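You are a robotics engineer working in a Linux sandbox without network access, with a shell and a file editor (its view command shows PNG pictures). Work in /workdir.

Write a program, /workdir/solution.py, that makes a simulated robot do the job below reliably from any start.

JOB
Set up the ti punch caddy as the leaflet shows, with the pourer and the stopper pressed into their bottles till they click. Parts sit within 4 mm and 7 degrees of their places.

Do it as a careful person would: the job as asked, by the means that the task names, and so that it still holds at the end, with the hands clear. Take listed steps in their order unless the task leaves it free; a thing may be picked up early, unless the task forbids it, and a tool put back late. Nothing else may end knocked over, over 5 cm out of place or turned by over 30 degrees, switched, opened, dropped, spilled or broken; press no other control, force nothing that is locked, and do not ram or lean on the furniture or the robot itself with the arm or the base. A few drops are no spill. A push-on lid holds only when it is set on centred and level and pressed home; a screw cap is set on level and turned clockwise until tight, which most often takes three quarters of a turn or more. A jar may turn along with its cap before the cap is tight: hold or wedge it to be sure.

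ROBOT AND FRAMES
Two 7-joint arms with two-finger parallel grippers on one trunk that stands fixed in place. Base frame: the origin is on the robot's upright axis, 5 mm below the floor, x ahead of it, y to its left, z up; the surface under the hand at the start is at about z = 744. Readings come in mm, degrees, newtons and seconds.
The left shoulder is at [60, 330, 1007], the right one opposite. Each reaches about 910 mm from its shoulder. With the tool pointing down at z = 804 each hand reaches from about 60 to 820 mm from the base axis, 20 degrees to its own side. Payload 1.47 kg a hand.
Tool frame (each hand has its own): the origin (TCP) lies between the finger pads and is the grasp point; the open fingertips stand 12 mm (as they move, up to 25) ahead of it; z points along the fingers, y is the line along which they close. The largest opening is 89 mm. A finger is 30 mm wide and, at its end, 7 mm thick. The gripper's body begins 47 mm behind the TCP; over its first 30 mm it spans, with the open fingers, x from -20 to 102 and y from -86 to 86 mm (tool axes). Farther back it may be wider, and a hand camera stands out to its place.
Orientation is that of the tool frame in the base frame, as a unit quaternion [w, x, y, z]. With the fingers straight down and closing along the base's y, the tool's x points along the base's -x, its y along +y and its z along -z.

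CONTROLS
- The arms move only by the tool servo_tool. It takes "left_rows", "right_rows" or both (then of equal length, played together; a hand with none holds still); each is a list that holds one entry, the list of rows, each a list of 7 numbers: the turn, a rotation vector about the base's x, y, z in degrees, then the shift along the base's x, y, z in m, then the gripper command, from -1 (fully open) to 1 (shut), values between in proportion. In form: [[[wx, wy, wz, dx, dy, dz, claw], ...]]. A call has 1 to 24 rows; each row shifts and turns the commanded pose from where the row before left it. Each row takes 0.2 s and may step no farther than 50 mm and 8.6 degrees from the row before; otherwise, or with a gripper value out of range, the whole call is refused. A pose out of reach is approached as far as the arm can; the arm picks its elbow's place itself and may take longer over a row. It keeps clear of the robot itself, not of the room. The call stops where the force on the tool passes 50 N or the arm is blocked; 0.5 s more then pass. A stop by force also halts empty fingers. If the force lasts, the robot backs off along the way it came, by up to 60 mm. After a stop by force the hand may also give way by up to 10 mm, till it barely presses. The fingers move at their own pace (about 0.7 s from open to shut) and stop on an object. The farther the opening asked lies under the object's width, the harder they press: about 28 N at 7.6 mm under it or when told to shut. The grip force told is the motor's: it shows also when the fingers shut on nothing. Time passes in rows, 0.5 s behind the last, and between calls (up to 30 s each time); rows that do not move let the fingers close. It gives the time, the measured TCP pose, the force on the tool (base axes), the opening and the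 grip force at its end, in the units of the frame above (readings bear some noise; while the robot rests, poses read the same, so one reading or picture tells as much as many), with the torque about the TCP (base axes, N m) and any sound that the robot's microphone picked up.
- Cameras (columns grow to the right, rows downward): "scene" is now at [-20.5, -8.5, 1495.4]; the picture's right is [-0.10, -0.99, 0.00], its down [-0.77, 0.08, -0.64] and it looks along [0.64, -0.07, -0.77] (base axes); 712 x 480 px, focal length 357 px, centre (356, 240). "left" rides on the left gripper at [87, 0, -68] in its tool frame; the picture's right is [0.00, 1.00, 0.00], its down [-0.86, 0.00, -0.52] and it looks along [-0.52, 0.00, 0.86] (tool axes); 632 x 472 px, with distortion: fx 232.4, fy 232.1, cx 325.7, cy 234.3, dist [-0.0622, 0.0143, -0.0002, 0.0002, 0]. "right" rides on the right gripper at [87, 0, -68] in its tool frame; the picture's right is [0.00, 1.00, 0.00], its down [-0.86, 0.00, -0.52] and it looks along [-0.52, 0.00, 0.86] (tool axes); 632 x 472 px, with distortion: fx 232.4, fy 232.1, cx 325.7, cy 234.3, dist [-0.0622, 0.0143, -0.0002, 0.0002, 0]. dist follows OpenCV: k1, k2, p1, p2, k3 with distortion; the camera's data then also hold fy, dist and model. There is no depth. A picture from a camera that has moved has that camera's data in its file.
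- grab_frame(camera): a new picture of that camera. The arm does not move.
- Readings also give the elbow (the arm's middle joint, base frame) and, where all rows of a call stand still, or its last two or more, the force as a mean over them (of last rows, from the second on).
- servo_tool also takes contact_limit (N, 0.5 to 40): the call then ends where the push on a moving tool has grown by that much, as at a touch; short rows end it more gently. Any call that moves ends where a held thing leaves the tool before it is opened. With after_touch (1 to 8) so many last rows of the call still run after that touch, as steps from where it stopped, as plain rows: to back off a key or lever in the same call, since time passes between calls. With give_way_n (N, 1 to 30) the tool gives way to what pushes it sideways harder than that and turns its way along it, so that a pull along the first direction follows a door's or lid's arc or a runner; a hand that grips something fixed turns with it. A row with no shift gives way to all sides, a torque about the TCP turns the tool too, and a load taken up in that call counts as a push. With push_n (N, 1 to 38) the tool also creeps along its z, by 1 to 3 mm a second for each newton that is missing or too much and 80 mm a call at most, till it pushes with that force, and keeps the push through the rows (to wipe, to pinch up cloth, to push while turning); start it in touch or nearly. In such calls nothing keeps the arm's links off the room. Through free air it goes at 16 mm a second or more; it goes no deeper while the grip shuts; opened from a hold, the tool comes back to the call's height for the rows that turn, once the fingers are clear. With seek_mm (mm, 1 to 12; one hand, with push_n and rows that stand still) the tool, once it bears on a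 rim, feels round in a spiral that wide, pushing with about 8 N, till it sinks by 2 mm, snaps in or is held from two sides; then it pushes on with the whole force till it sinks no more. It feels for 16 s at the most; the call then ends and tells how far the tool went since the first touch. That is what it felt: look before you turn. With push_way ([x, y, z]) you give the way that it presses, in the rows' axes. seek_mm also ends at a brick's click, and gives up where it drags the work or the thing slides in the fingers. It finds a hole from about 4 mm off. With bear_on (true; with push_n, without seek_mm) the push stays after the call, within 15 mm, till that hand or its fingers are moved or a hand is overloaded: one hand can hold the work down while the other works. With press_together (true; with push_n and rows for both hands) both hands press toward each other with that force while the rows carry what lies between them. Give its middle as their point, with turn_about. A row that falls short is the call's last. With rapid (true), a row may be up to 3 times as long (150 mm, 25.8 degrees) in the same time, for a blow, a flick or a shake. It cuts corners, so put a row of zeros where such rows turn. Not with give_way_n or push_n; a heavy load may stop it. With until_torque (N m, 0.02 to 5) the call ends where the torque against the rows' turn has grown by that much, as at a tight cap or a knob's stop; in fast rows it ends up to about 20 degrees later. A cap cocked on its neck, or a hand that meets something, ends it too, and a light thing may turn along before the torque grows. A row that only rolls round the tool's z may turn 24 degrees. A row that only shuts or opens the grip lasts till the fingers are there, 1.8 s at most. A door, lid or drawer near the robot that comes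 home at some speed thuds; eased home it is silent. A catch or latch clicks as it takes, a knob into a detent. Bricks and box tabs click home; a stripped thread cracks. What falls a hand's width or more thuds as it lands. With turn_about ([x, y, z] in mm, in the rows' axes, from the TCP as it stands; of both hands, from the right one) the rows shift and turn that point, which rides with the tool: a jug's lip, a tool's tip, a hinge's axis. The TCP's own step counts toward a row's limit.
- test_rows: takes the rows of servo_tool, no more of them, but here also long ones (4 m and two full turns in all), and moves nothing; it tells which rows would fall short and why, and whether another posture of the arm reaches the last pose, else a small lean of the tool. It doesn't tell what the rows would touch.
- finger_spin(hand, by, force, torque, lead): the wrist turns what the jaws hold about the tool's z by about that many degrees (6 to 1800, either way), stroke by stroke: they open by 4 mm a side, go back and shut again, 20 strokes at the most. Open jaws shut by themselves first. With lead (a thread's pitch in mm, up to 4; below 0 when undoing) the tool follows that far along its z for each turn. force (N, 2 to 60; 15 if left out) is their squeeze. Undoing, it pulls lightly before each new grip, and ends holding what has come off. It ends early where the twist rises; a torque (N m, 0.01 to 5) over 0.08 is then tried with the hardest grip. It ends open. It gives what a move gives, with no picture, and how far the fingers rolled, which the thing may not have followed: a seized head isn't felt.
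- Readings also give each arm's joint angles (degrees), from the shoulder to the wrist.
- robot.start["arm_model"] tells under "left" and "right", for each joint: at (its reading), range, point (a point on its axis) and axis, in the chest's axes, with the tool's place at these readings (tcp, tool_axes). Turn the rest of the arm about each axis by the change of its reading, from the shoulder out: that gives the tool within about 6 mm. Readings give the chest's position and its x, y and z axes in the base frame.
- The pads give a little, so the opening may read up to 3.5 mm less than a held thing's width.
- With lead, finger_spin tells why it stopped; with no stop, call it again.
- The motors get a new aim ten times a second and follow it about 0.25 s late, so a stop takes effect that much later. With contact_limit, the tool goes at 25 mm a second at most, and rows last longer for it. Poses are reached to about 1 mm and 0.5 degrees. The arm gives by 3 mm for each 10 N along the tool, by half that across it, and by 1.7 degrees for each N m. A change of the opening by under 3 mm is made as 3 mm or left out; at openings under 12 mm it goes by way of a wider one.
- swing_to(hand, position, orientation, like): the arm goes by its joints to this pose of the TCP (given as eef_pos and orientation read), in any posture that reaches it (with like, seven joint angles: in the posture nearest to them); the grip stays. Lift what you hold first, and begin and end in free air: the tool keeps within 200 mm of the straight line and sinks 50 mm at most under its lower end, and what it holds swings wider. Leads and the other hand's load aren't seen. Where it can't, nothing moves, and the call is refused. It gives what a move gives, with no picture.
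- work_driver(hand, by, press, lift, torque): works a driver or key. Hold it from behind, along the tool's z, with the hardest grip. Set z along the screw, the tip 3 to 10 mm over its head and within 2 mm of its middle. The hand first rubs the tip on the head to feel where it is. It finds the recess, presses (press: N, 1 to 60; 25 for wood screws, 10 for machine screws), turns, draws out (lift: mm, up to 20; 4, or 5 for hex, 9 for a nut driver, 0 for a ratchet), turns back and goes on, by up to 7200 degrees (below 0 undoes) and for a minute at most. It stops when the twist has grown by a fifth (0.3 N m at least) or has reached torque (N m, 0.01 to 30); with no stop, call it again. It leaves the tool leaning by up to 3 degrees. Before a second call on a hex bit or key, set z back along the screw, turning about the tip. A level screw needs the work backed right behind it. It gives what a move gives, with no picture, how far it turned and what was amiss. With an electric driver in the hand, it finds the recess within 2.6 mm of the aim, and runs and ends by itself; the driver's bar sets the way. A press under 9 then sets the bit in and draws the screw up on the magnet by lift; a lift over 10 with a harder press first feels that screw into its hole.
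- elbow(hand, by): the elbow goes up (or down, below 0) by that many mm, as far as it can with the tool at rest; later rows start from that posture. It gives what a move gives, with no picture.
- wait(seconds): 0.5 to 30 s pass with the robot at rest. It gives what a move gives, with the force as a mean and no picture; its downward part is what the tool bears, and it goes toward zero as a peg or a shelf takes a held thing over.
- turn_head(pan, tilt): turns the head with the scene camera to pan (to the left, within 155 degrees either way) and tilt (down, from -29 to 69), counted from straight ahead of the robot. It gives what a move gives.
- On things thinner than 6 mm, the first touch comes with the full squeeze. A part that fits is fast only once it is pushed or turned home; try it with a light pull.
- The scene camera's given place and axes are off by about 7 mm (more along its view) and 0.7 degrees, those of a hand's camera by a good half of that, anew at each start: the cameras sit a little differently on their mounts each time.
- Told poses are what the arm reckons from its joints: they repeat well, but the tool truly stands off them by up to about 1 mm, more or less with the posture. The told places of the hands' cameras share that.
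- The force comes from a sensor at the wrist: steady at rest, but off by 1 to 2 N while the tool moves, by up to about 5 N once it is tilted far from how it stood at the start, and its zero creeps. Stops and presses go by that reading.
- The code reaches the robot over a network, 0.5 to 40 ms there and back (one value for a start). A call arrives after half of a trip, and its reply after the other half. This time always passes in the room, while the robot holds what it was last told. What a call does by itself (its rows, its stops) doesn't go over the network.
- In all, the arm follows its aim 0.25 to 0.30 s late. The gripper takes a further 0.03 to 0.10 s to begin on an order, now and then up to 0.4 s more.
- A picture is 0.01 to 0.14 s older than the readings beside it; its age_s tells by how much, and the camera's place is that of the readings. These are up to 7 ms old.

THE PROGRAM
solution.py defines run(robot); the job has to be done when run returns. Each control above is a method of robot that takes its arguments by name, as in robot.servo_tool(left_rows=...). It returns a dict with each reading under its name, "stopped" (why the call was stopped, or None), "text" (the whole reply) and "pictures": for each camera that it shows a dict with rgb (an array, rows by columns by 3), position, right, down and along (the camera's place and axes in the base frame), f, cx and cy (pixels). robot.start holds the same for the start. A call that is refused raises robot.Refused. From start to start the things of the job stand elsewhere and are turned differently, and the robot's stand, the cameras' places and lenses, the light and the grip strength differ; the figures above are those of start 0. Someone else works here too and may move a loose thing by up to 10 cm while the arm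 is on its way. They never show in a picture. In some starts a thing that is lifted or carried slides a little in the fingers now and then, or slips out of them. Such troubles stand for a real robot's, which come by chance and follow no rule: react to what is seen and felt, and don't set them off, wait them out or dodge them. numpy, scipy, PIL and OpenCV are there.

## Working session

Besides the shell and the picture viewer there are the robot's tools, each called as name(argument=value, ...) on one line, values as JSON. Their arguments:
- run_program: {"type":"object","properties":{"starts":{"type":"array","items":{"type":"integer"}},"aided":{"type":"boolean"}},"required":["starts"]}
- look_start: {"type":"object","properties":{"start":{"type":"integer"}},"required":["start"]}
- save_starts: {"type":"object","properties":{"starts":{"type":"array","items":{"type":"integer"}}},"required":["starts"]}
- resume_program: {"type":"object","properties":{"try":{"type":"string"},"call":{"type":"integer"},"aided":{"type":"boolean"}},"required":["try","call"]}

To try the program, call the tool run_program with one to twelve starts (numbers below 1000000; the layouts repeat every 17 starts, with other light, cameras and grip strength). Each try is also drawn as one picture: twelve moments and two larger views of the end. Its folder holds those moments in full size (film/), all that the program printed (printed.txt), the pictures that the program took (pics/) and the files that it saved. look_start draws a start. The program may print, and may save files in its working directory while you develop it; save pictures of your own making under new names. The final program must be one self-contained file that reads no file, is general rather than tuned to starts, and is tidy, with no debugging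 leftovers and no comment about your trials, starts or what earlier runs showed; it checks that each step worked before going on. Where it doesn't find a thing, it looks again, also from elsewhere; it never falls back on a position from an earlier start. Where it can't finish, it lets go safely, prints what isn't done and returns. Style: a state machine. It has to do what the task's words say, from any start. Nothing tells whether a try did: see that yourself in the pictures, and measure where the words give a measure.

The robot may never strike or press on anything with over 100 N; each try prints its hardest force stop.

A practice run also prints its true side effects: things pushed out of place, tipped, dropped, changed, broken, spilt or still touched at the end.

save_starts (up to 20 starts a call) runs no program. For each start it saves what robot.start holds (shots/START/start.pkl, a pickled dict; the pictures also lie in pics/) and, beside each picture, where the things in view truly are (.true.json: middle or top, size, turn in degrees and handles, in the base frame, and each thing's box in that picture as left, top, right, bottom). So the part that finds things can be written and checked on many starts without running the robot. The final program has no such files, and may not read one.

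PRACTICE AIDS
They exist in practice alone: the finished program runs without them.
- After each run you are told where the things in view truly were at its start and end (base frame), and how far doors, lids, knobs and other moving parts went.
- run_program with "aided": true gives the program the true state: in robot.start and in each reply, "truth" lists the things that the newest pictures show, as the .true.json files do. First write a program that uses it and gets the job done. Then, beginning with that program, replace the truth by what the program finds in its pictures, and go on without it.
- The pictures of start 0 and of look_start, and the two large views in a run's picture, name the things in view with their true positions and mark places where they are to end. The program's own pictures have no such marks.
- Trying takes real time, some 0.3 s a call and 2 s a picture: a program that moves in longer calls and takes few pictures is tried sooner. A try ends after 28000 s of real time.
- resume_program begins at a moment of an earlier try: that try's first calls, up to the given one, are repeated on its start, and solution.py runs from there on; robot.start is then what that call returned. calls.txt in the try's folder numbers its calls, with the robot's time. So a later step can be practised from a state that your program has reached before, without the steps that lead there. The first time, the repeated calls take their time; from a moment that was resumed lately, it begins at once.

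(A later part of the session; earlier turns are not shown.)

View /tmp/a.png

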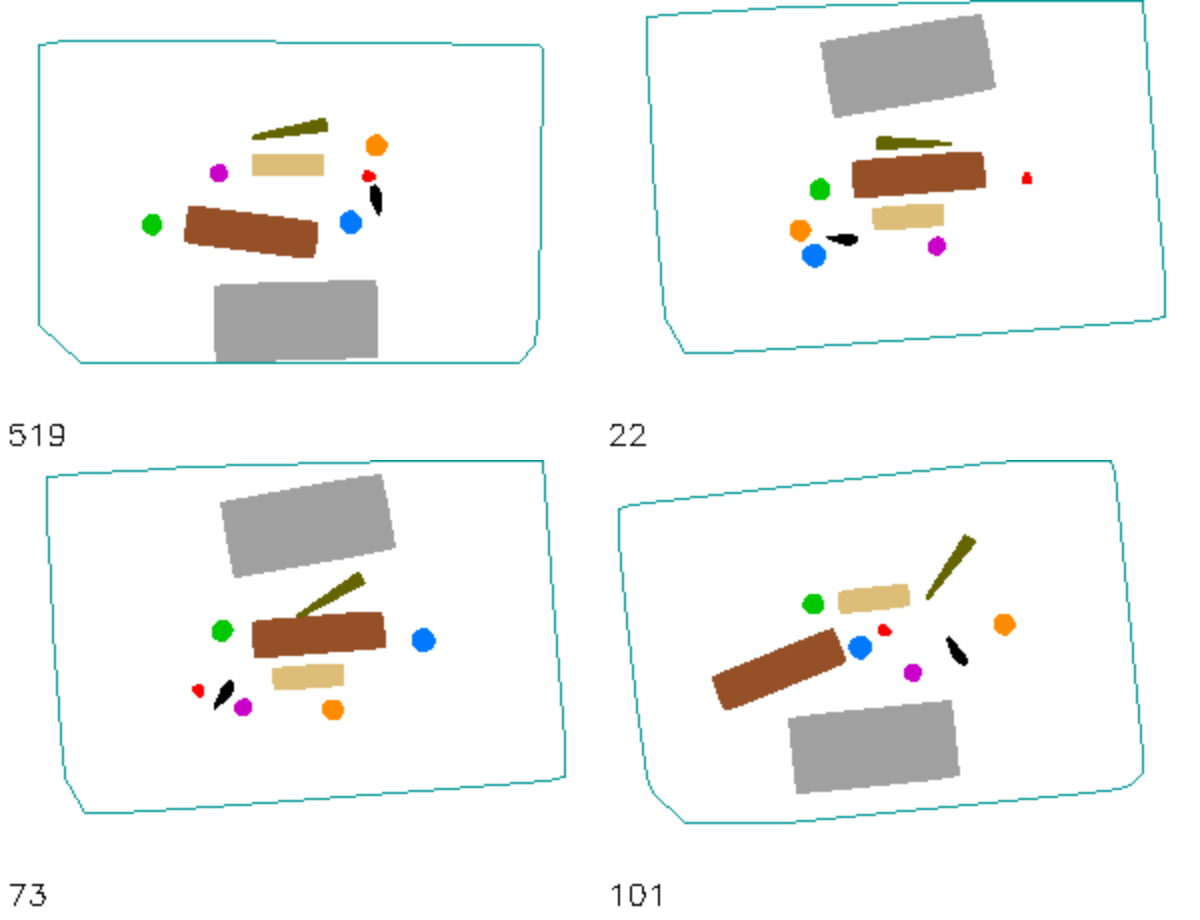

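```bash
cd /workdir && wc -l src/*.py && cat build.sh && cat src/10_base.py src/80_job.py
```

```text
   102 src/10_base.py
    81 src/20_kin.py
   188 src/30_shapes.py
   245 src/35_things.py
   186 src/40_view.py
   436 src/50_scene.py
   437 src/60_plan.py
   176 src/70_arm.py
   357 src/80_job.py
  2208 total
#!/bin/bash
cd /workdir
cat src/*.py | python3 -c "import sys; print(sys.stdin.read().rstrip())" > dev/lib.py
if [ -n "$1" ]; then (cat dev/lib.py; echo; echo; cat "$@") > solution.py; fi
"""Sets up the ti punch caddy: rum, pourer, syrup, stopper, lime, glass and swizzle stick, in that order.

The hands' cameras find each thing by its colours and measure it by its edges (View, Scene). A planner
picks a hand, a grip and a free route for each part, with a stop on the table where it needs a second
grip (Space, Planner). A state machine takes each part, measures it in the fingers, feels it into its
seat, measures it there, corrects it if need be, and presses the two plugs till they click (Job).
"""

import itertools
from collections import Counter
from copy import copy
from dataclasses import dataclass, replace
from enum import Enum, auto
from functools import cached_property, lru_cache, reduce

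import cv2
import numpy as np
from scipy.spatial import cKDTree
from scipy.spatial.transform import Rotation

HANDS = ("left", "right")
UP = np.array([0.0, 0.0, 1.0])


# ---------------------------------------------------------------- geometry
# Lengths are in mm and angles in degrees. A pose is a 4 x 4 matrix.

def unit(v):
    v = np.asarray(v, float)
    return v / np.maximum(np.linalg.norm(v, axis=-1, keepdims=True), 1e-12)


def dot(a, b):
    return (a * b).sum(-1)


def wrap(angle, period=360.0):
    return (angle + period / 2) % period - period / 2


def shift(x=0.0, y=0.0, z=0.0):
    T = np.eye(4)
    T[:3, 3] = x, y, z
    return T


def turn(axis, angle):
    """The pose (or poses, for an array of angles) turned about "x", "y" or "z"."""
    a = np.radians(angle)
    i, j = {"x": (1, 2), "y": (2, 0), "z": (0, 1)}[axis]
    T = np.zeros(np.shape(a) + (4, 4)) + np.eye(4)
    T[..., i, i] = T[..., j, j] = np.cos(a)
    T[..., j, i] = np.sin(a)
    T[..., i, j] = -np.sin(a)
    return T


def inv(T):
    return np.linalg.inv(T)


def apply(T, points):
    return np.asarray(points, float) @ T[:3, :3].T + T[:3, 3]


def nudged(T, step):
    """T shifted by step[:3] and turned about its own origin by step[3:], in outer axes."""
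    out = T.copy()
    out[:3, :3] = cv2.Rodrigues(np.radians(np.asarray(step[3:], float)))[0] @ T[:3, :3]
    out[:3, 3] += step[:3]
    return out


def difference(A, B):
    """The step for which nudged(A, step) is B."""
    spin = Rotation.from_matrix(B[:3, :3] @ A[:3, :3].T).as_rotvec(degrees=True)
    return np.r_[B[:3, 3] - A[:3, 3], spin]


def heading(v):
    return float(np.degrees(np.arctan2(v[1], v[0])))


def lean(T):
    """How far the z axis of a pose is from upright."""
    return np.degrees(np.arccos(np.clip(T[..., 2, 2], -1, 1)))


def pointing(azimuth, tilt):
    """Tool attitude: fingers `tilt` from straight down toward `azimuth`, camera on top."""
    return turn("z", azimuth) @ turn("y", -tilt) @ turn("x", 180)


def ring(radius, z, count, x=0.0):
    a = np.arange(count) * 2 * np.pi / count
    return np.c_[x + radius * np.cos(a), radius * np.sin(a), np.full(count, float(z))]


def line(a, b, count, trim=0.0):
    return np.asarray(a, float) + np.linspace(trim, 1 - trim, count)[:, None] * np.subtract(b, a)


# ----------------------------------------------------------------- the job

LOOKOUTS = ([(660, 430, 10, 40), (730, 130, -17, 45), (470, 120, -28, 35), (430, 330, 50, 35)],
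            [(560, 520, 20, 30), (760, 280, 0, 50), (620, 40, -25, 35), (380, 200, -15, 15)],
            [(640, 330, 60, 40), (560, 200, -55, 30), (340, 450, 35, 25)])
MOST_TROUBLES = 16
TOUCHES = (3, 4)    # N; a touch counts when it is felt twice
MOST_PUSH = 44      # N
MOST_LAG = 27       # mm by which a pressing tool may stay behind its aim and not count as blocked


def probing_pattern():
    """Offsets at which to feel for a seat: a little across the pads (x), and farther along them (y)."""
    spots = [(1.8 * i, 2.1 * (j + i % 2 / 2), 0) for i in range(-2, 3) for j in range(-5, 6)]
    return sorted((s for s in spots if np.hypot(2.6 * s[0], s[1]) < 11), key=lambda s: np.hypot(1.5 * s[0], s[1]))


class State(Enum):
    RISE = auto()
    SURVEY = auto()
    CHOOSE = auto()
    PLAN = auto()
    REACH = auto()
    GRASP = auto()
    ADJUST = auto()
    LIFT = auto()
    CARRY = auto()
    LAY = auto()
    INSERT = auto()
    RELEASE = auto()
    INSPECT = auto()
    PRESS = auto()
    RECOVER = auto()
    FINISH = auto()
    DONE = auto()


class Job:
    """The state machine. Each state is the method of its name, and returns the next state."""

    def __init__(self, robot):
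        self.robot, self.scene, self.state = robot, Scene(), State.RISE
        self.arms = [Arm(robot, hand, self.scene) for hand in HANDS]
        self.arms[0].other, self.arms[1].other = self.arms[::-1]
        self.arm, self.name, self.transfer = self.arms[0], None, None
        self.way_back = None            # the posture over the spot from which the held part came
        self.calibrated = False
        self.first_views = {}           # by arm and lookout
        self.placed, self.pressed = {}, {}      # by part, any doubt that is left about that step
        self.spurned = []               # tool poses at which a grasp has led to trouble
        self.missed = np.zeros(3)       # where a part last failed to show before the hand
        self.visits, self.failures = Counter(), Counter()

    def run(self):
        while self.state is not State.DONE and self.failures.total() < MOST_TROUBLES + 4:
            self.visits[self.state, self.name] += 1
            try:
                self.state = getattr(self, self.state.name.lower())()
            except (Trouble, self.robot.Refused) as trouble:
                print(f"{self.state.name.lower()}: {trouble}")
                self.failures[self.state, self.name] += 1
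                self.state = State.RECOVER
        lacking = [f"the {name} {self.shortfall(name)}" for name in PARTS if self.shortfall(name)]
        print(f"Not done: {'; '.join(lacking)}." if lacking else "The caddy is set up.")

    def shortfall(self, name):
        """What is undone or in doubt about a part, if anything."""
        if not self.scene.seated(name):
            return "is not in its seat"
        if PARTS[name].cap and name not in self.pressed:
            return "is not pressed home"
        return self.placed.get(name, "is not checked in its seat") or self.pressed.get(name)

    @property
    def undone(self):
        return [name for name, part in PARTS.items()
                if name not in self.placed or (part.cap and name not in self.pressed)]

    @property
    def failed(self):
        """How often the present state has gone wrong for the present part."""
        return self.failures[self.state, self.name]

    @property
    def thing(self):
        return self.scene.things[self.transfer.name]

    def use(self, arm):
        arm.other.park()
        self.arm = arm

    def accept(self, done, doubt=None):
        """Ticks off the present part among those placed or those pressed."""
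        done[self.name] = doubt
        return State.CHOOSE

    def rise(self):
        """Takes both hands up and out to the sides, the outer one first."""
        for arm in sorted(self.arms, key=lambda arm: -arm.side * arm.pose[1, 3]):
            high = shift(z=HIGH - arm.pose[2, 3]) @ arm.pose
            arm.move(high, shift(y=arm.side * PARK[1] - high[1, 3]) @ high, pace=35)
        for arm in self.arms:
            arm.assume(arm.parked)
        return State.SURVEY

    def survey(self):
        """Looks over the table, from more places if something is missing."""
        scene, views = self.scene, []
        for lookouts, merit in zip(LOOKOUTS, MERITS):
            for arm in (self.arm, self.arm.other):
                self.use(arm)
                for lookout in (*lookouts, PARK):
                    arm.travel(arm.lookout(*lookout))
                    arm.jaws(OPEN)
                    views.append(arm.look())
                    views[-1].earlier = self.first_views.get((arm, lookout))
                    self.first_views.setdefault((arm, lookout), views[-1])
            self.calibrated = self.calibrated or scene.orient(views)
            missing = [name for name in KINDS if not (self.calibrated and scene.account_for(name, views, merit))]
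            for name in PARTS:
                if name in missing or not scene.seated(name):
                    self.placed.pop(name, None)
                if not scene.seated(name):
                    self.pressed.pop(name, None)
            lost = [name for name in missing if not scene.seated(name)]
            if not lost:
                return State.CHOOSE
        print(f"Not found: {', '.join(lost)}.")
        return State.FINISH

    def choose(self):
        """Turns to the leaflet's next step; after the last, has everything looked over once more."""
        if not self.undone:
            reviewed, self.name = self.name is None or self.visits[State.SURVEY, None] > 1, None
            return State.FINISH if reviewed else State.SURVEY
        self.name = self.undone[0]
        if self.name in self.placed:
            return State.PRESS
        return State.INSPECT if self.scene.seated(self.name) else State.PLAN

    def plan(self):
        """Finds the next transfer; while the caddy is empty, first those of parts that it would cut off."""
        name, seated, transfer = self.name, self.scene.seated(self.name), None
        if self.visits[State.PLAN, name] <= (40 if seated else 25) and self.visits[State.ADJUST, name] <= 6:
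            if not (self.placed or seated) and self.visits[State.LAY, name] < 4:
                transfer = fetching(self.scene, self.arms, self.spurned)
            transfer = transfer or next_transfer(self.scene, self.arms, name, self.spurned)
        if transfer:
            self.transfer = transfer
            return State.REACH
        if seated:
            return self.accept(self.placed, "may be turned or lean in its seat")
        if self.failed < 2:
            raise Trouble(f"no way found to set the {name}")
        return State.FINISH

    def reach(self):
        """Brings the hand before the part and sees whether that is still there; in doubt, a survey decides."""
        transfer, planned = self.transfer, self.thing.pose
        self.use(transfer.arm)
        self.arm.travel(transfer.posture, transfer.width + 2 * PLAY)
        view = self.arm.look()
        self.scene.watch(view, transfer.name)
        there = (self.scene.evidence(transfer.name, planned, [view]) > 0.45 if transfer.blind
                 else self.scene.locate(transfer.name, [view]))
        if not there and np.linalg.norm(planned[:3, 3] - self.missed) > 8:
            self.missed = planned[:3, 3]
            raise Trouble(f"the {transfer.name} does not show where it was")
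        change = difference(planned @ transfer.grasp, self.thing.pose @ transfer.grasp)
        return State.GRASP if np.abs(change).max() < 8 else State.PLAN

    def grasp(self):
        """Goes in, closes the jaws, and checks by their width that they have the part."""
        arm, transfer = self.arm, self.transfer
        take, space = self.thing.pose @ transfer.grasp, Space(self.scene, arm, [transfer.name])
        arm.jaws(space.opening(take, transfer.width))
        if not (arm.move(backed(take, 35)) and arm.move(take, pace=4, contact_limit=4)):
            arm.move(backed(take))
            raise Trouble(f"the fingers met something on the way to the {transfer.name}")
        arm.grip(transfer.width, PARTS[transfer.name].soft)
        if not arm.gripping or abs(arm.width - transfer.width) > min(3 + transfer.width / 6, 9):
            self.let_go()
            raise Trouble(f"the fingers missed the {transfer.name}")
        if self.scene.seated(transfer.name):
            return State.ADJUST
        along_pads = difference(np.eye(4), inv(arm.pose) @ take) * (1, 0, 1, 0, 1, 0)
        self.thing.pose = arm.pose @ nudged(np.eye(4), along_pads) @ inv(transfer.grasp)
        return State.LIFT

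    def check_grip(self):
        if not self.arm.gripping:
            raise Trouble(f"the {self.transfer.name} has left the grip")

    def bring(self, *poses, **options):
        """Moves the held part straight through the poses; false if something stopped it."""
        grasp = inv(self.thing.pose) @ self.arm.pose
        arrived = self.arm.move(*(pose @ grasp for pose in poses), **options)
        self.thing.pose = self.arm.pose @ inv(grasp)
        self.check_grip()
        return arrived

    def look_in_hand(self):
        """Measures how the part lies in the fingers; if that keeps failing, the grip's readings must do."""
        name, view = self.transfer.name, self.arm.look()
        self.check_grip()
        if not (self.transfer.blind or self.scene.track_held(name, view) or self.failed > 1):
            raise Trouble(f"the {name} has shifted in the grip")
        self.scene.watch(view, name)
        return view

    def let_go(self):
        arm = self.arm
        space = Space(self.scene, arm, [self.transfer.name])
        arm.jaws(space.opening(arm.pose, max(self.transfer.width, arm.width)))
        arm.move(backed(arm.pose, 15), pace=8)
        arm.move(backed(arm.pose, STANDOFF - 15))
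        self.way_back = None

    def adjust(self):
        """Turns and straightens a seated part where it stands."""
        poses = righting(PARTS[self.name], self.thing.pose, self.transfer.target)
        self.bring(*(shift(z=1.5) @ pose for pose in poses), poses[-1])
        return State.RELEASE

    def lift(self):
        """Raises the part clear of what it rests on, and sees that it came along."""
        if not self.bring(self.scene.hover(self.transfer.name, self.thing.pose), pace=8):
            raise Trouble(f"the {self.transfer.name} does not come free")
        self.way_back = self.arm.joints
        self.look_in_hand()
        return State.CARRY

    def carry(self):
        """Takes the part over its target; turned from it, if it has rolled too far in the fingers."""
        arm, name, transfer = self.arm, self.transfer.name, self.transfer
        grasp, space = inv(self.thing.pose) @ arm.pose, Space(self.scene, arm, [name])
        if not self.scene.seated(name, transfer.target):
            roll = heading((transfer.grasp @ inv(grasp))[:, 0])
            transfer.target = transfer.target @ turn("z", roll)
        for angle in sorted(range(-45, 46, 5), key=abs):
            target = spun(transfer.target, angle)
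            way = [self.scene.hover(name, target) @ grasp, target @ grasp, backed(target @ grasp)]
            posture = space.posture(way, arm.joints)
            if (posture is not None and space.hand_room(way[0], transfer.width) > 0
                    and all(space.hand_room(T, transfer.width + PLAY) > -3 for T in way)
                    and space.way_to(posture, (KINDS[name].shape, inv(grasp)))):
                transfer.target = target
                arm.travel(posture, held=name)
                return State.INSERT if self.scene.seated(name, target) else State.LAY
        raise Trouble(f"the {name} cannot be set down with this grip")

    def lay(self):
        """Sets the part down on the table, to wait for another grip."""
        self.look_in_hand()
        self.bring(shift(z=6) @ self.transfer.target, pace=6)
        self.bring(shift(z=-2) @ self.transfer.target, pace=2.5, contact_limit=3)
        return State.RELEASE

    def insert(self):
        """Lines the part up over its seat and lowers it, feeling around till it goes in."""
        scene, name = self.scene, self.transfer.name
        part, view = PARTS[name], self.look_in_hand()
        if scene.in_sight(part.base, view) > 0.05:
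            if not (scene.track(part.base, [view], UNMOVED, least=0.35) or scene.locate(part.base, [view])):
                raise Trouble(f"the {part.base} is no longer there")
        moved = (scene.seat(name) - self.transfer.target)[:3, 3]
        target = self.transfer.target = shift(*moved) @ self.transfer.target
        if np.linalg.norm(moved) > 8:
            return State.CARRY
        for x, y, _ in apply(turn("z", heading(self.arm.pose[:, 1])), probing_pattern()):
            above, home = (shift(x, y, z) @ target for z in (part.depth + 6, 2.5 if part.cap else -2.5))
            self.bring(above, pace=6)
            for limit in TOUCHES:
                self.bring(home, pace=2.5, contact_limit=limit)
                if self.thing.pose[2, 3] - target[2, 3] < part.entered:
                    return State.RELEASE
            self.bring(above, pace=6)
        raise Trouble(f"the {name} does not go in")

    def release(self):
        """Opens the jaws and backs away; a part on the table is seen to have stayed there."""
        name = self.transfer.name
        self.let_go()
        self.scene.settle(name, self.scene.seated(name, self.transfer.target))
        if self.scene.seated(name):
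            return State.INSPECT
        if not self.scene.locate(name, [self.arm.look()]):
            raise Trouble(f"the {name} did not stay where it was laid")
        return State.PLAN

    def inspect(self):
        """Measures a seated part from several sides."""
        name, scene = self.name, self.scene
        if self.failed > 1:
            return self.accept(self.placed, "could not be measured in its seat")
        views = [self.arm.look()]
        while len(views) <= SIGHTS[name][-1] or not scene.measure(name, views):
            if len(views) > 4:
                raise Trouble(f"the {name} does not show in its seat")
            arm, posture = viewpoint(scene, self.arms, self.arm, name, views)
            self.use(arm)
            arm.travel(posture)
            views.append(arm.look())
        if not scene.seated(name) or abs(scene.misturn(name)) > GOOD_TURN or scene.leans(name):
            return State.PLAN
        return self.accept(self.placed)

    def press(self):
        """Presses a plug down with the fingertips till it clicks."""
        name, scene = self.name, self.scene
        if self.failed > 2:
            return self.accept(self.pressed, "was not heard to click")
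        arm, posture, touch, opening = pressing(scene, self.arms, name)
        self.use(arm)
        arm.travel(posture, opening)
        before = scene.things[name].pose
        scene.track(name, [arm.look()], UNMOVED)
        touch = shift(*(scene.things[name].pose - before)[:3, 3]) @ touch
        arm.move(backed(touch, 50), shift(z=4) @ touch, pace=5, contact_limit=6)
        if arm.push_till_click():
            self.accept(self.pressed)
        arm.move(shift(z=6) @ touch, pace=8)
        arm.move(backed(touch, 60))
        if name not in self.pressed:
            raise Trouble(f"the {name} did not click")
        if not scene.track(name, [arm.look()], UNMOVED, least=0.3):
            raise Trouble(f"the {name} has given way to the side")
        return State.CHOOSE

    def recover(self):
        """After a step that went wrong, sets down what the hand holds, if possible where it was."""
        arm, way_back, self.way_back = self.arm, self.way_back, None
        for name in (self.name, "pourer"):      # a survey would not show that these have turned
            self.placed.pop(name, None)
        if self.transfer:
            self.spurned.append(self.transfer.source @ self.transfer.grasp)
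        arm.rest(2)                             # jaws that have lost a part may still be closing
        if arm.gripping:
            if way_back is not None and arm.astray(way_back, 5):
                arm.travel(way_back, held=self.transfer.name)
            for limit in TOUCHES:
                arm.move(shift(z=self.scene.table - arm.pose[2, 3]) @ arm.pose, pace=3, contact_limit=limit)
            self.let_go()
        elif self.transfer and arm.opening < self.transfer.width:
            self.scene.drop(self.transfer.name)
            clear = shift(z=50) @ arm.pose
            if not arm.move(clear):             # the report of a slip may end the first move
                arm.move(clear)
        return State.SURVEY if self.failures.total() < MOST_TROUBLES else State.FINISH

    def finish(self):
        self.arm.park()
        return State.DONE


def run(robot):
    Job(robot).run()
```

```bash
cd /workdir && cat src/60_plan.py
```

```text
# ---------------------------------------------------------------- planning

HIGH = 1110         # the height from which the hands look over the table
PARK = (420, 380, 0, 35)
STANDOFF = 55       # the hand comes and goes this far along its fingers
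HOVER = 27          # a carried part starts and ends this far above what it rests in
SAG = 18            # by which it may slide down in the fingers on its way
PLAY = 8            # by which the jaws should open wider than what they take
LEEWAY = 3          # how much of its margins a hand may give up where a part cannot be had otherwise
ROLLS = (-18, 18, -26, 26, -34, 34)         # by which the jaws may lean around a lying part, if they must
LINK_SOLIDS = {2: np.array([cylinder(55, (-200, 0)), box((0, 105), (-80, 80), (-55, 55))]),
               4: np.array([cylinder(48, (-340, -120)), box((-45, 45), (-75, 75), (-120, 45))]),
               5: np.array([box((-116, 44), (-50, 50), (-53, 72))])}
HAND_MARGINS = np.array([1.8] * 4 + [5] * 9)


def lowest(frame, solids):
    """How far down each solid, fixed in the frame, reaches."""
    up = np.abs(frame[2, :3])
    return apply(frame, solids[:, :3])[:, 2] - solids[:, 3:6] @ up + solids[:, 6] * (up[0] + up[1] - np.hypot(*up[:2]))


def clearance(frame, solids, cloud, table):
    """How far each solid stays from the cloud and the table (up to 45 mm)."""
    centre, half = solids[:, :3], solids[:, 3:6]
    local = (cloud - frame[:3, 3]) @ frame[:3, :3]
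    near = ((local > (centre - half).min(0) - 45) & (local < (centre + half).max(0) + 45)).all(1)
    return np.minimum(gap(solids, local[near]).min(0, initial=45), lowest(frame, solids) - table)


def backed(T, distance=STANDOFF):
    return T @ shift(z=-distance)


def spun(pose, angle):
    """The pose turned about the upright through its origin."""
    return nudged(pose, np.r_[0, 0, 0, 0, 0, angle])


def righting(part, pose, target):
    """Poses that turn a part about the middle of its seat, till it stands like the target."""
    way, pivot = difference(pose, target) * (0, 0, 0, 1, 1, 1), shift(z=part.depth / 2)
    return [nudged(pose @ pivot, step) @ inv(pivot)
            for step in line(0 * way, way, 3 + int(np.linalg.norm(way) / 5))]


@dataclass
class Transfer:
    """One way to take a part and set it down elsewhere."""
    cost: float
    name: str
    grasp: np.ndarray               # the tool's pose in the part's frame
    width: float
    roll: float = 0                 # by which the part is rolled on its way, to be laid down with level jaws
    arm: "Arm" = None
    source: np.ndarray = None
    target: np.ndarray = None
    sequels: tuple = ()             # transfers that could take the part on from a resting place
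    posture: np.ndarray = None      # from which the hand goes in

    @property
    def blind(self):
        """Whether it takes a bottle by the belly, where the camera is too near to measure it."""
        return bool(PARTS[self.name].belly) and self.width == PARTS[self.name].belly[0]


class Space:
    """The free room around the things, for one arm."""

    def __init__(self, scene, arm, without=(), leeway=0):
        self.arm, self.kin, self.table, self.leeway = arm, arm.kinematics, scene.table, leeway
        self.cloud = np.vstack([thing.cloud for thing in scene.others(*without)] + [arm.other.parked_cloud])

    def hand_room(self, T, width):
        return (clearance(T, gripper(width), self.cloud, self.table + self.leeway) - HAND_MARGINS).min() + self.leeway

    def opening(self, T, width):
        """How wide the jaws may open around a part."""
        return width + next((play for play, room in ((2 * PLAY, 0.5), (1.5 * PLAY, 0.5), (PLAY, -1))
                             if self.hand_room(shift(z=2) @ T, width + play) > room), PLAY - LEEWAY)

    def arm_room(self, q):
        F = self.kin.frames(q)
        links = [clearance(F[k], solids, self.cloud, self.table - 8).min() for k, solids in LINK_SOLIDS.items()]
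        return min(min(links) - 12, F[4, 0, 3] - 150)

    def room(self, q, width, load=None):
        """The room left at a posture; load is the carried shape and its pose in the tool frame."""
        T = self.kin.tool(q)
        rooms = [self.hand_room(T, width), self.arm_room(q)]
        for sag in (0, SAG) if load else ():
            pose = shift(z=-sag) @ T @ load[1]
            rooms.append(clearance(pose, load[0].solids, self.cloud, self.table - sag).min())
        return min(rooms)

    def posture(self, poses, near=None):
        """A free posture at the first pose from which the tool can go on through the others."""
        Q, awkward = self.kin.postures(poses[min(1, len(poses) - 1)])
        if near is not None:
            awkward = awkward + np.abs(Q - near).max(1) / 100
        for q in Q[np.argsort(awkward)[:40:8]]:
            chain = [q]
            for T in poses:
                q = self.kin.settle(q, T)
                if q is None or np.abs(q - chain[-1]).max() > 45 or self.arm_room(q) < 0:
                    break
                chain.append(q)
            else:
                return chain[1]
        return None

    def passable(self, a, b, width, load, need, most_lean):
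        """Whether a swing by the joints from a to b is short, straight and free enough."""
        if np.abs(b - a).max() > 100:
            return False
        ends = self.kin.tool(np.array([a, b]))[:, :3, 3]
        count = 3 + int(np.linalg.norm(ends[1] - ends[0]) / 15 + np.abs(b - a).max() / 6)
        Q = line(a, b, count)
        T, straight = self.kin.tool(Q), line(*ends, count)
        stray, sag = (140, 45) if ends[:, 2].min() > HIGH - 30 else (60, 25)
        if np.abs(T[:, :3, 3] - straight).max() > stray or T[:, 2, 3].min() < ends[:, 2].min() - sag:
            return False
        if load and lean(T @ load[1]).max() > most_lean:
            return False
        return all(self.room(q, width, load) >= need(p) for q, p in zip(Q, T[:, :3, 3]))

    def route(self, start, goal, width, load=None, margin=None):
        """Postures to swing through from start to goal, as low as keeps the margin; or None."""
        ends = self.kin.tool(np.array([start, goal]))
        rooms = np.array([self.room(q, width, load) for q in (start, goal)])
        most_lean = lean(ends @ load[1]).max() + 10 if load else 180
        margin = margin or (16 if load else 30)
        if rooms[1] < -3:
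            return None

        def need(position):
            away = np.linalg.norm(ends[:, :3, 3] - position, axis=1)
            return min(margin, (rooms - 3 + 0.15 * np.maximum(away - 40, 0)).min())

        low, high = np.sort(ends[:, 2, 3])
        heights = [low] + [high + rise for rise in (0, 40, 90, 150, 220, 300, 380)]
        for height, pull in itertools.product(heights, (0, 0.6, 1.3)):
            legs = [self.rise(q, height, pull) for q in (start, goal)]
            middle = None not in legs and self.cross(legs[0][-1], legs[1][-1], load, most_lean < 25)
            if not middle:
                continue
            stops, path = legs[0][1:] + middle + legs[1][-2::-1], [start]
            while stops:
                reach = next((k for k in reversed(range(len(stops)))
                              if self.passable(path[-1], stops[k], width, load, need, most_lean)), None)
                if reach is None:
                    break
                path, stops = path + [stops[reach]], stops[reach + 1:]
            else:
                return path[1:]
        return None

    def way_to(self, goal, load=None):
        """The roomiest route from where the arm is, or None; an empty hand may go by way of where it parks."""
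        arm = self.arm
        for margin, stops in itertools.product((None, 9, 2), [[goal]] if load else [[goal], [arm.parked, goal]]):
            legs = [self.route(a, b, arm.width, load, margin) for a, b in zip((arm.joints, *stops), stops)]
            if all(legs):
                return sum(legs, [])
        return None

    def visitable(self, posture, width):
        """Whether the arm has a way from where it parks to the posture, and back."""
        return all(self.route(*ends, width, margin=10) for ends in itertools.permutations((self.arm.parked, posture)))

    def rise(self, q, height, pull):
        """Postures that take the tool up to a height, drawing it toward the shoulder by `pull`."""
        T, chain = self.kin.tool(q), [q]
        way = UP + pull * unit((self.kin.shoulder - T[:3, 3]) * (1, 1, 0))
        climb = max(height - T[2, 3], 0)
        for distance in np.linspace(0, climb, int(climb / 80 + 1.95))[1:]:
            chain.append(self.kin.settle(chain[-1], shift(*way * distance) @ T))
            if chain[-1] is None:
                return None
        return chain

    def cross(self, a, b, load, upright):
        """Postures from a to b that keep the TCP on a straight line, and a load upright if asked."""
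        ends, chain = self.kin.tool(np.array([a, b]))[:, :3, 3], []
        count = 3 + int(np.abs(b - a).max() / 30)
        for q, position in list(zip(line(a, b, count), line(*ends, count)))[1:-1]:
            T = self.kin.tool(q)
            axis = (T @ load[1])[:3, 2] if upright else UP
            tilt = unit(np.cross(axis, UP)) * np.degrees(np.arccos(np.clip(axis[2], -1, 1)))
            fixed = self.kin.settle(q, nudged(T, np.r_[position - T[:3, 3], tilt]))
            chain.append(q if fixed is None else fixed)
        return chain + [b]


class Planner:
    """Finds the next transfer that brings a part to its seat, or nearer to it."""

    def __init__(self, scene, arms, name, spurned=(), without=(), leeway=0):
        self.scene, self.name, self.part, self.spurned = scene, name, PARTS[name], spurned
        self.pose, self.kind = scene.things[name].pose, KINDS[name]
        self.spaces = {arm: Space(scene, arm, [name, *without], leeway) for arm in arms}
        self.known = {}

    def holds(self, pose):
        """Each way to hold the part as it rests at that pose."""
        local = pose[0, :3] if abs(pose[2, 2]) > 0.8 else -pose[2, :3]
        spins = turn("z", heading(local) + np.arange(0, 360, 15))
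        part, seated = self.part, self.scene.seated(self.name, pose)
        width, holds = part.belly if part.belly and lean(pose) > 20 else (part.width, part.holds)
        for tilt, height, from_tip, from_side in part.twists if part.twists and seated else holds:
            for side in (1, -1) if tilt else (1,):
                grasps = (spins @ shift(z=height) @ pointing(0, side * tilt)
                          @ shift(side * (15 - from_side), 0, from_tip - fingertip(width)))
                for grasp, (_, roll, rise) in zip(grasps, (pose @ grasps)[:, 2, :3]):
                    if rise < 0.1 and abs(roll) < 0.3 and self.fits(grasp, width):
                        yield Transfer(1.5 * (1 + rise) + 10 * abs(roll), self.name, grasp, width)

    def pinches(self, rolls):
        """Each way to pinch a part that lies, with these rolls, or that stands on its head."""
        pads = (8, 0), (6, 8), (6, -8), (3.5, 0), (4, 11.5), (4, -11.5), (2.5, 12.5), (1.5, 0)
        on_head = lean(self.pose) > 150
        for (height, width, skew), flip, tilt, (from_tip, aside) in itertools.product(
                self.part.pinches * int(lean(self.pose) > 30), (0, 180), (*range(-30, 46, 15), 54, 58, 62), pads):
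            for azimuth in {heading(self.pose[:, 0 if on_head else 2]) + flip + side * skew for side in (1, -1)}:
                grasp = (inv(self.pose) @ shift(*apply(self.pose, height * UP)) @ pointing(azimuth, tilt)
                         @ shift(aside, 0, from_tip - fingertip(width)))
                if not (on_head and skew) and self.fits(grasp, width):
                    for roll in range(0, 360, 15) if on_head else rolls:
                        cost = 3 - from_tip / 4 + (abs(aside) + abs(roll) * (not on_head)) / 12 + bool(skew % 90)
                        yield Transfer(cost, self.name, turn("z", roll) @ grasp, width, roll)

    def fits(self, grasp, width):
        return (clearance(grasp, gripper(width + PLAY), self.kind.shape.cloud, -FAR) > HAND_MARGINS).all()

    def access(self, arm, T, width):
        """The cost of having that hand at T; infinite where it cannot be."""
        key = arm, width, (T[:3] * (40, 40, 40, 1) + 0.37).astype(int).tobytes()
            space, self.known[key] = self.spaces[arm], np.inf
            near = np.linalg.norm(backed(T, 247)[:3, 3] - arm.kinematics.shoulder) < 730
            if near and space.hand_room(T, width + PLAY) > 0:
                cramped = max(8 - space.hand_room(shift(z=8) @ T, width + 2 * PLAY), 0) / 4
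                Q, awkward = arm.kinematics.postures(T)
                free = (awkward[k] for k in np.argsort(awkward)[:40:8] if space.arm_room(Q[k]) > 0)
                self.known[key] = next(free, np.inf) + cramped

    def takes(self, pose, grips):
        """The grips that a hand can get on the part at that pose, cheapest first."""
        return cheapest(replace(t, arm=arm, source=pose, cost=t.cost + self.access(arm, pose @ t.grasp, t.width))
                        for t, arm in itertools.product(grips, self.spaces))

    def first_takes(self, grips):
        takes = self.takes(self.pose, grips)
        for take, T in itertools.product(takes, self.spurned):
            take.cost += 2 * (np.abs(difference(T, self.pose @ take.grasp)).max() < 12)
        return cheapest(takes)

    def transfers(self, takes, targets):
        """Each take with each target, given with the cost of what is left to do from there."""
        pairs = ((t, target @ turn("z", -t.roll), rest) for t in takes for target, rest in targets)
        return cheapest(replace(t, target=target, cost=t.cost + rest + self.access(t.arm, target @ t.grasp, t.width))
                        for t, target, rest in pairs)

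    def layings(self):
        """Ways to move the part on the table, the surest first: takes, and the places that suit them.

        It is set down the way it usually rests. Failing that, one that stands on its head is let
        go aslant, so that it topples into that rest, and one that has fallen stays fallen.
        """
        usual = max(self.kind.rests_like(self.kind.rests[0]), key=lambda rest: dot(rest[2, :3], self.pose[2, :3]))
        rests = [usual]
        if lean(self.kind.rests_like(self.pose)[0]) > 110:
            rests += [turn("y", angle) @ usual for angle in self.part.slants]
        elif self.kind.seen(self.pose) is self.kind.fallen:
            rests.append(self.kind.rests[-1])
        for rolls, rest in itertools.product(((0,), ROLLS), map(self.kind.resting, rests)):
            takes = self.first_takes(
                t for t in (*self.holds(self.pose), *self.pinches(rolls))
                if (lowest(rest @ turn("z", -t.roll) @ t.grasp, gripper(t.width + PLAY)) > HAND_MARGINS).all())
            if takes:
                yield takes, self.resting_places(rest)

    def resting_places(self, rest):
        """Poses on bare stretches of the table where the part can wait for another grip."""
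        spots = grid(((400, 760), (-400, 400)), 20)
        room = np.minimum(self.scene.room(spots, self.name), self.scene.inset(spots) - 30)
        room -= np.linalg.norm(apply(rest, self.kind.shape.cloud)[:, :2], axis=1).max()
        merit = np.minimum(room, 70) - 0.12 * np.linalg.norm(spots - (520, 0), axis=1)
        places = []
        while len(places) < 8 * 24 and (room > 15).any():
            spot = spots[np.where(room > 15, merit, -np.inf).argmax()]
            room[np.linalg.norm(spots - spot, axis=1) < 130] = 0
            places += list(shift(*spot, self.scene.table) @ turn("z", np.arange(0, 360, 15)) @ rest)
        return places

    def detours(self, takes, stops, goals):
        """Transfers to those of the stops from which a second transfer reaches a goal."""
        holds, found = list(self.holds(stops[0])) if stops else [], []
        seconds = [self.transfers(self.takes(stop, holds)[:60], goals) for stop in stops]
        for sequels in sorted(filter(None, seconds), key=lambda ranked: ranked[0].cost):
            rest = sequels[0].cost + 3
            if len(found) < 40 or takes[0].cost + rest < found[0].cost:
                openers = self.transfers(takes[:60], [(sequels[0].source, rest)])[:3]
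                found = cheapest(found + [replace(t, sequels=sequels[:20:5]) for t in openers])
        return found

    def proven(self, transfer):
        """Whether the arm has a way through the whole transfer."""
        space, grasp, width = self.spaces[transfer.arm], transfer.grasp, transfer.width
        take, leave = transfer.source @ grasp, transfer.target @ grasp
        if any(space.hand_room(backed(T, d), width + PLAY) < 0 for T in (take, leave) for d in (18, 36, STANDOFF)):
            return False
        if self.scene.seated(self.name):
            turning = [pose @ grasp for pose in righting(self.part, self.pose, transfer.target)]
            transfer.posture = space.posture([backed(take), *turning, backed(leave)])
            return (transfer.posture is not None and all(space.hand_room(T, width + 5) > 0 for T in turning)
                    and space.visitable(transfer.posture, width + 2 * PLAY))
        lifted, above = (self.scene.hover(self.name, pose) @ grasp for pose in (transfer.source, transfer.target))
        transfer.posture = space.posture([backed(take), take, lifted])
        start = None if transfer.posture is None else space.kin.settle(transfer.posture, lifted)
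        goal, load = space.posture([above, leave, backed(leave)], start), (self.kind.shape, inv(grasp))
        return (all(q is not None and space.room(q, width) > 0 for q in (start, goal))
                and space.room(start, width, load) > -3
                and space.route(start, goal, width, load) is not None
                and space.visitable(transfer.posture, width + 2 * PLAY)
                and (not transfer.sequels or any(map(self.proven, transfer.sequels))))

    def first_proven(self, ranked):
        return next(filter(self.proven, ranked[:15] + ranked[15::1 + len(ranked) // 25]), None)

    def toward_seat(self):
        seat, period = self.scene.seat(self.name), self.part.period or 15
        seated = self.scene.seated(self.name)
        worst = max(abs(self.scene.misturn(self.name)) - 20, 0) if seated else 180
        offs = {angle: abs(wrap(angle, period)) for angle in range(0, 360, 18 if period % 15 else 15)}
        goals = [(spun(seat, angle), off and 2 + off / 30) for angle, off in offs.items() if off <= worst]
        direct = self.transfers(self.first_takes(self.holds(self.pose)), goals)
        best = self.first_proven([t for t in direct if t.cost < 9 or seated])
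        if best or seated:
            return best
        return first(self.first_proven(cheapest(direct + self.detours(takes, places, goals)))
                     for takes, places in self.layings()) or self.first_proven(direct)

    def aside(self):
        """A transfer that takes the part out of another's way."""
        for takes, places in self.layings():
            far = [(T, 0) for T in places if np.linalg.norm((T - self.pose)[:2, 3]) > 120]
            if transfer := self.first_proven(self.transfers(takes[:30], far)):
                return transfer
        return None


def first(results):
    return next(filter(None, results), None)


def cheapest(transfers):
    return sorted((t for t in transfers if np.isfinite(t.cost)), key=lambda t: t.cost)


def next_transfer(scene, arms, name, spurned):
    """The next transfer for the part; where it is hemmed in, one for the loose part in its way."""
    transfer = Planner(scene, arms, name, spurned).toward_seat()
    for other in PARTS:
        apart = np.linalg.norm(scene.things[other].cloud.mean(0) - scene.things[name].cloud.mean(0))
        if transfer is None and 0 < apart < 300 and not scene.seated(other):
            if Planner(scene, arms, name, without=[other]).toward_seat():
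                transfer = Planner(scene, arms, other, spurned).aside()
    return transfer or Planner(scene, arms, name, spurned, leeway=LEEWAY).toward_seat()


def fetching(scene, arms, spurned):
    """A transfer that brings forward a part which would be cut off by those that are set before it."""
    future = copy(scene)
    for before, name in itertools.pairwise(PARTS):
        future.things = {**future.things, before: Thing(KINDS[before], future.seat(before))}
        if not scene.seated(name) and not Planner(future, arms, name).toward_seat():
            transfer = Planner(scene, arms, name, spurned).aside()
            if transfer:
                return transfer
    return None


def viewpoint(scene, arms, busy, name, views):
    """An arm and a posture from which a seated part shows from a new side."""
    pose, options = scene.things[name].pose, []
    height, distance, elevation, bearings, _ = SIGHTS[name]
    middle = apply(pose, height * UP)
    for bearing, (scale, steeper), arm, swerve, tilt in itertools.product(
            AROUND, ((1, 0), (1.5, 0), (1.8, 18)), arms, range(-75, 76, 25), range(0, 81, 20)):
        way = apply(turn("z", heading(pose[:, 0]) + bearing) @ turn("y", -elevation - steeper), (1, 0, 0))
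        eye = middle + scale * distance * way
        T = pointing(heading(eye - arm.kinematics.shoulder) + swerve, tilt)
        camera = T @ scene.cameras[arm.hand].mount
        T[:3, 3] = eye - camera[:3, 3]
        x, y, z = -way @ camera[:3, :3]
        if abs(x) < 0.7 * z and -0.5 * z < y < 0.05 * z:
            Q, awkward = arm.kinematics.postures(T)
            known = max(dot(way, unit(view.pose[:3, 3] - middle)) for view in views)
            cost = ((awkward + np.abs(Q - arm.joints).max(1) / 60).min(initial=np.inf) + 2 * (arm is not busy)
                    + 200 * max(known - 0.75, 0) ** 2 + np.abs(wrap(np.subtract(bearings, bearing))).min() / 8
                    + 10 * scale)
            options.append((cost, arm, T, eye))
    spaces = {arm: Space(scene, arm) for arm in arms}
    screens = {arm: cKDTree(Space(scene, arm, [name, PARTS[name].base]).cloud) for arm in arms}
    for _, arm, T, eye in sorted(options, key=lambda option: option[0]):
        space = spaces[arm]
        if (screens[arm].query(line(middle, eye, 20))[0].min() > 18
                and min(space.hand_room(T, width) for width in (0, arm.width)) > 14):
            posture = space.posture([T], arm.joints)
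            if posture is not None and space.visitable(posture, arm.width):
                return arm, posture
    raise Trouble(f"no camera gets a view of the {name}")


def pressing(scene, arms, name):
    """How to press a plug with the fingertips: arm, posture, the tool's pose at the touch, opening."""
    part, pose, options = PARTS[name], scene.things[name].pose, []
    cloud = KINDS[name].shape.cloud
    spout = apply(pose, cloud[cloud[:, 2] > part.cap + 3])
    opening = 12 if len(spout) else 0
    for arm, azimuth, tilt in itertools.product(arms, range(0, 360, 15), (0, 15, 30, 45, 60, 75)):
        T = (shift(*apply(pose, part.cap * UP)) @ pointing(heading(pose[:, 0]) + azimuth, tilt)
             @ shift(12 * bool(tilt), 0, -fingertip(opening)))
        if all(clearance(backed(T, d), gripper(opening), spout, -FAR).min() > 1.5 for d in (0, 15, 30)):
            lever = np.linalg.norm((T[:3, 3] - arm.kinematics.shoulder)[:2])
            options.append((arm.kinematics.postures(T)[1].min(initial=np.inf) + tilt / 15 + lever / 25, arm, T))
    for _, arm, T in sorted(options, key=lambda option: option[0]):
        space = Space(scene, arm, [name, part.base])
        if all(space.hand_room(backed(T, d), opening) > 4 for d in (0, 30, 60)):
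            posture = space.posture([backed(T, 60), T])
            if posture is not None and Space(scene, arm).visitable(posture, opening):
                return arm, posture, T, opening
    raise Trouble(f"no hand can press the {name}")
```

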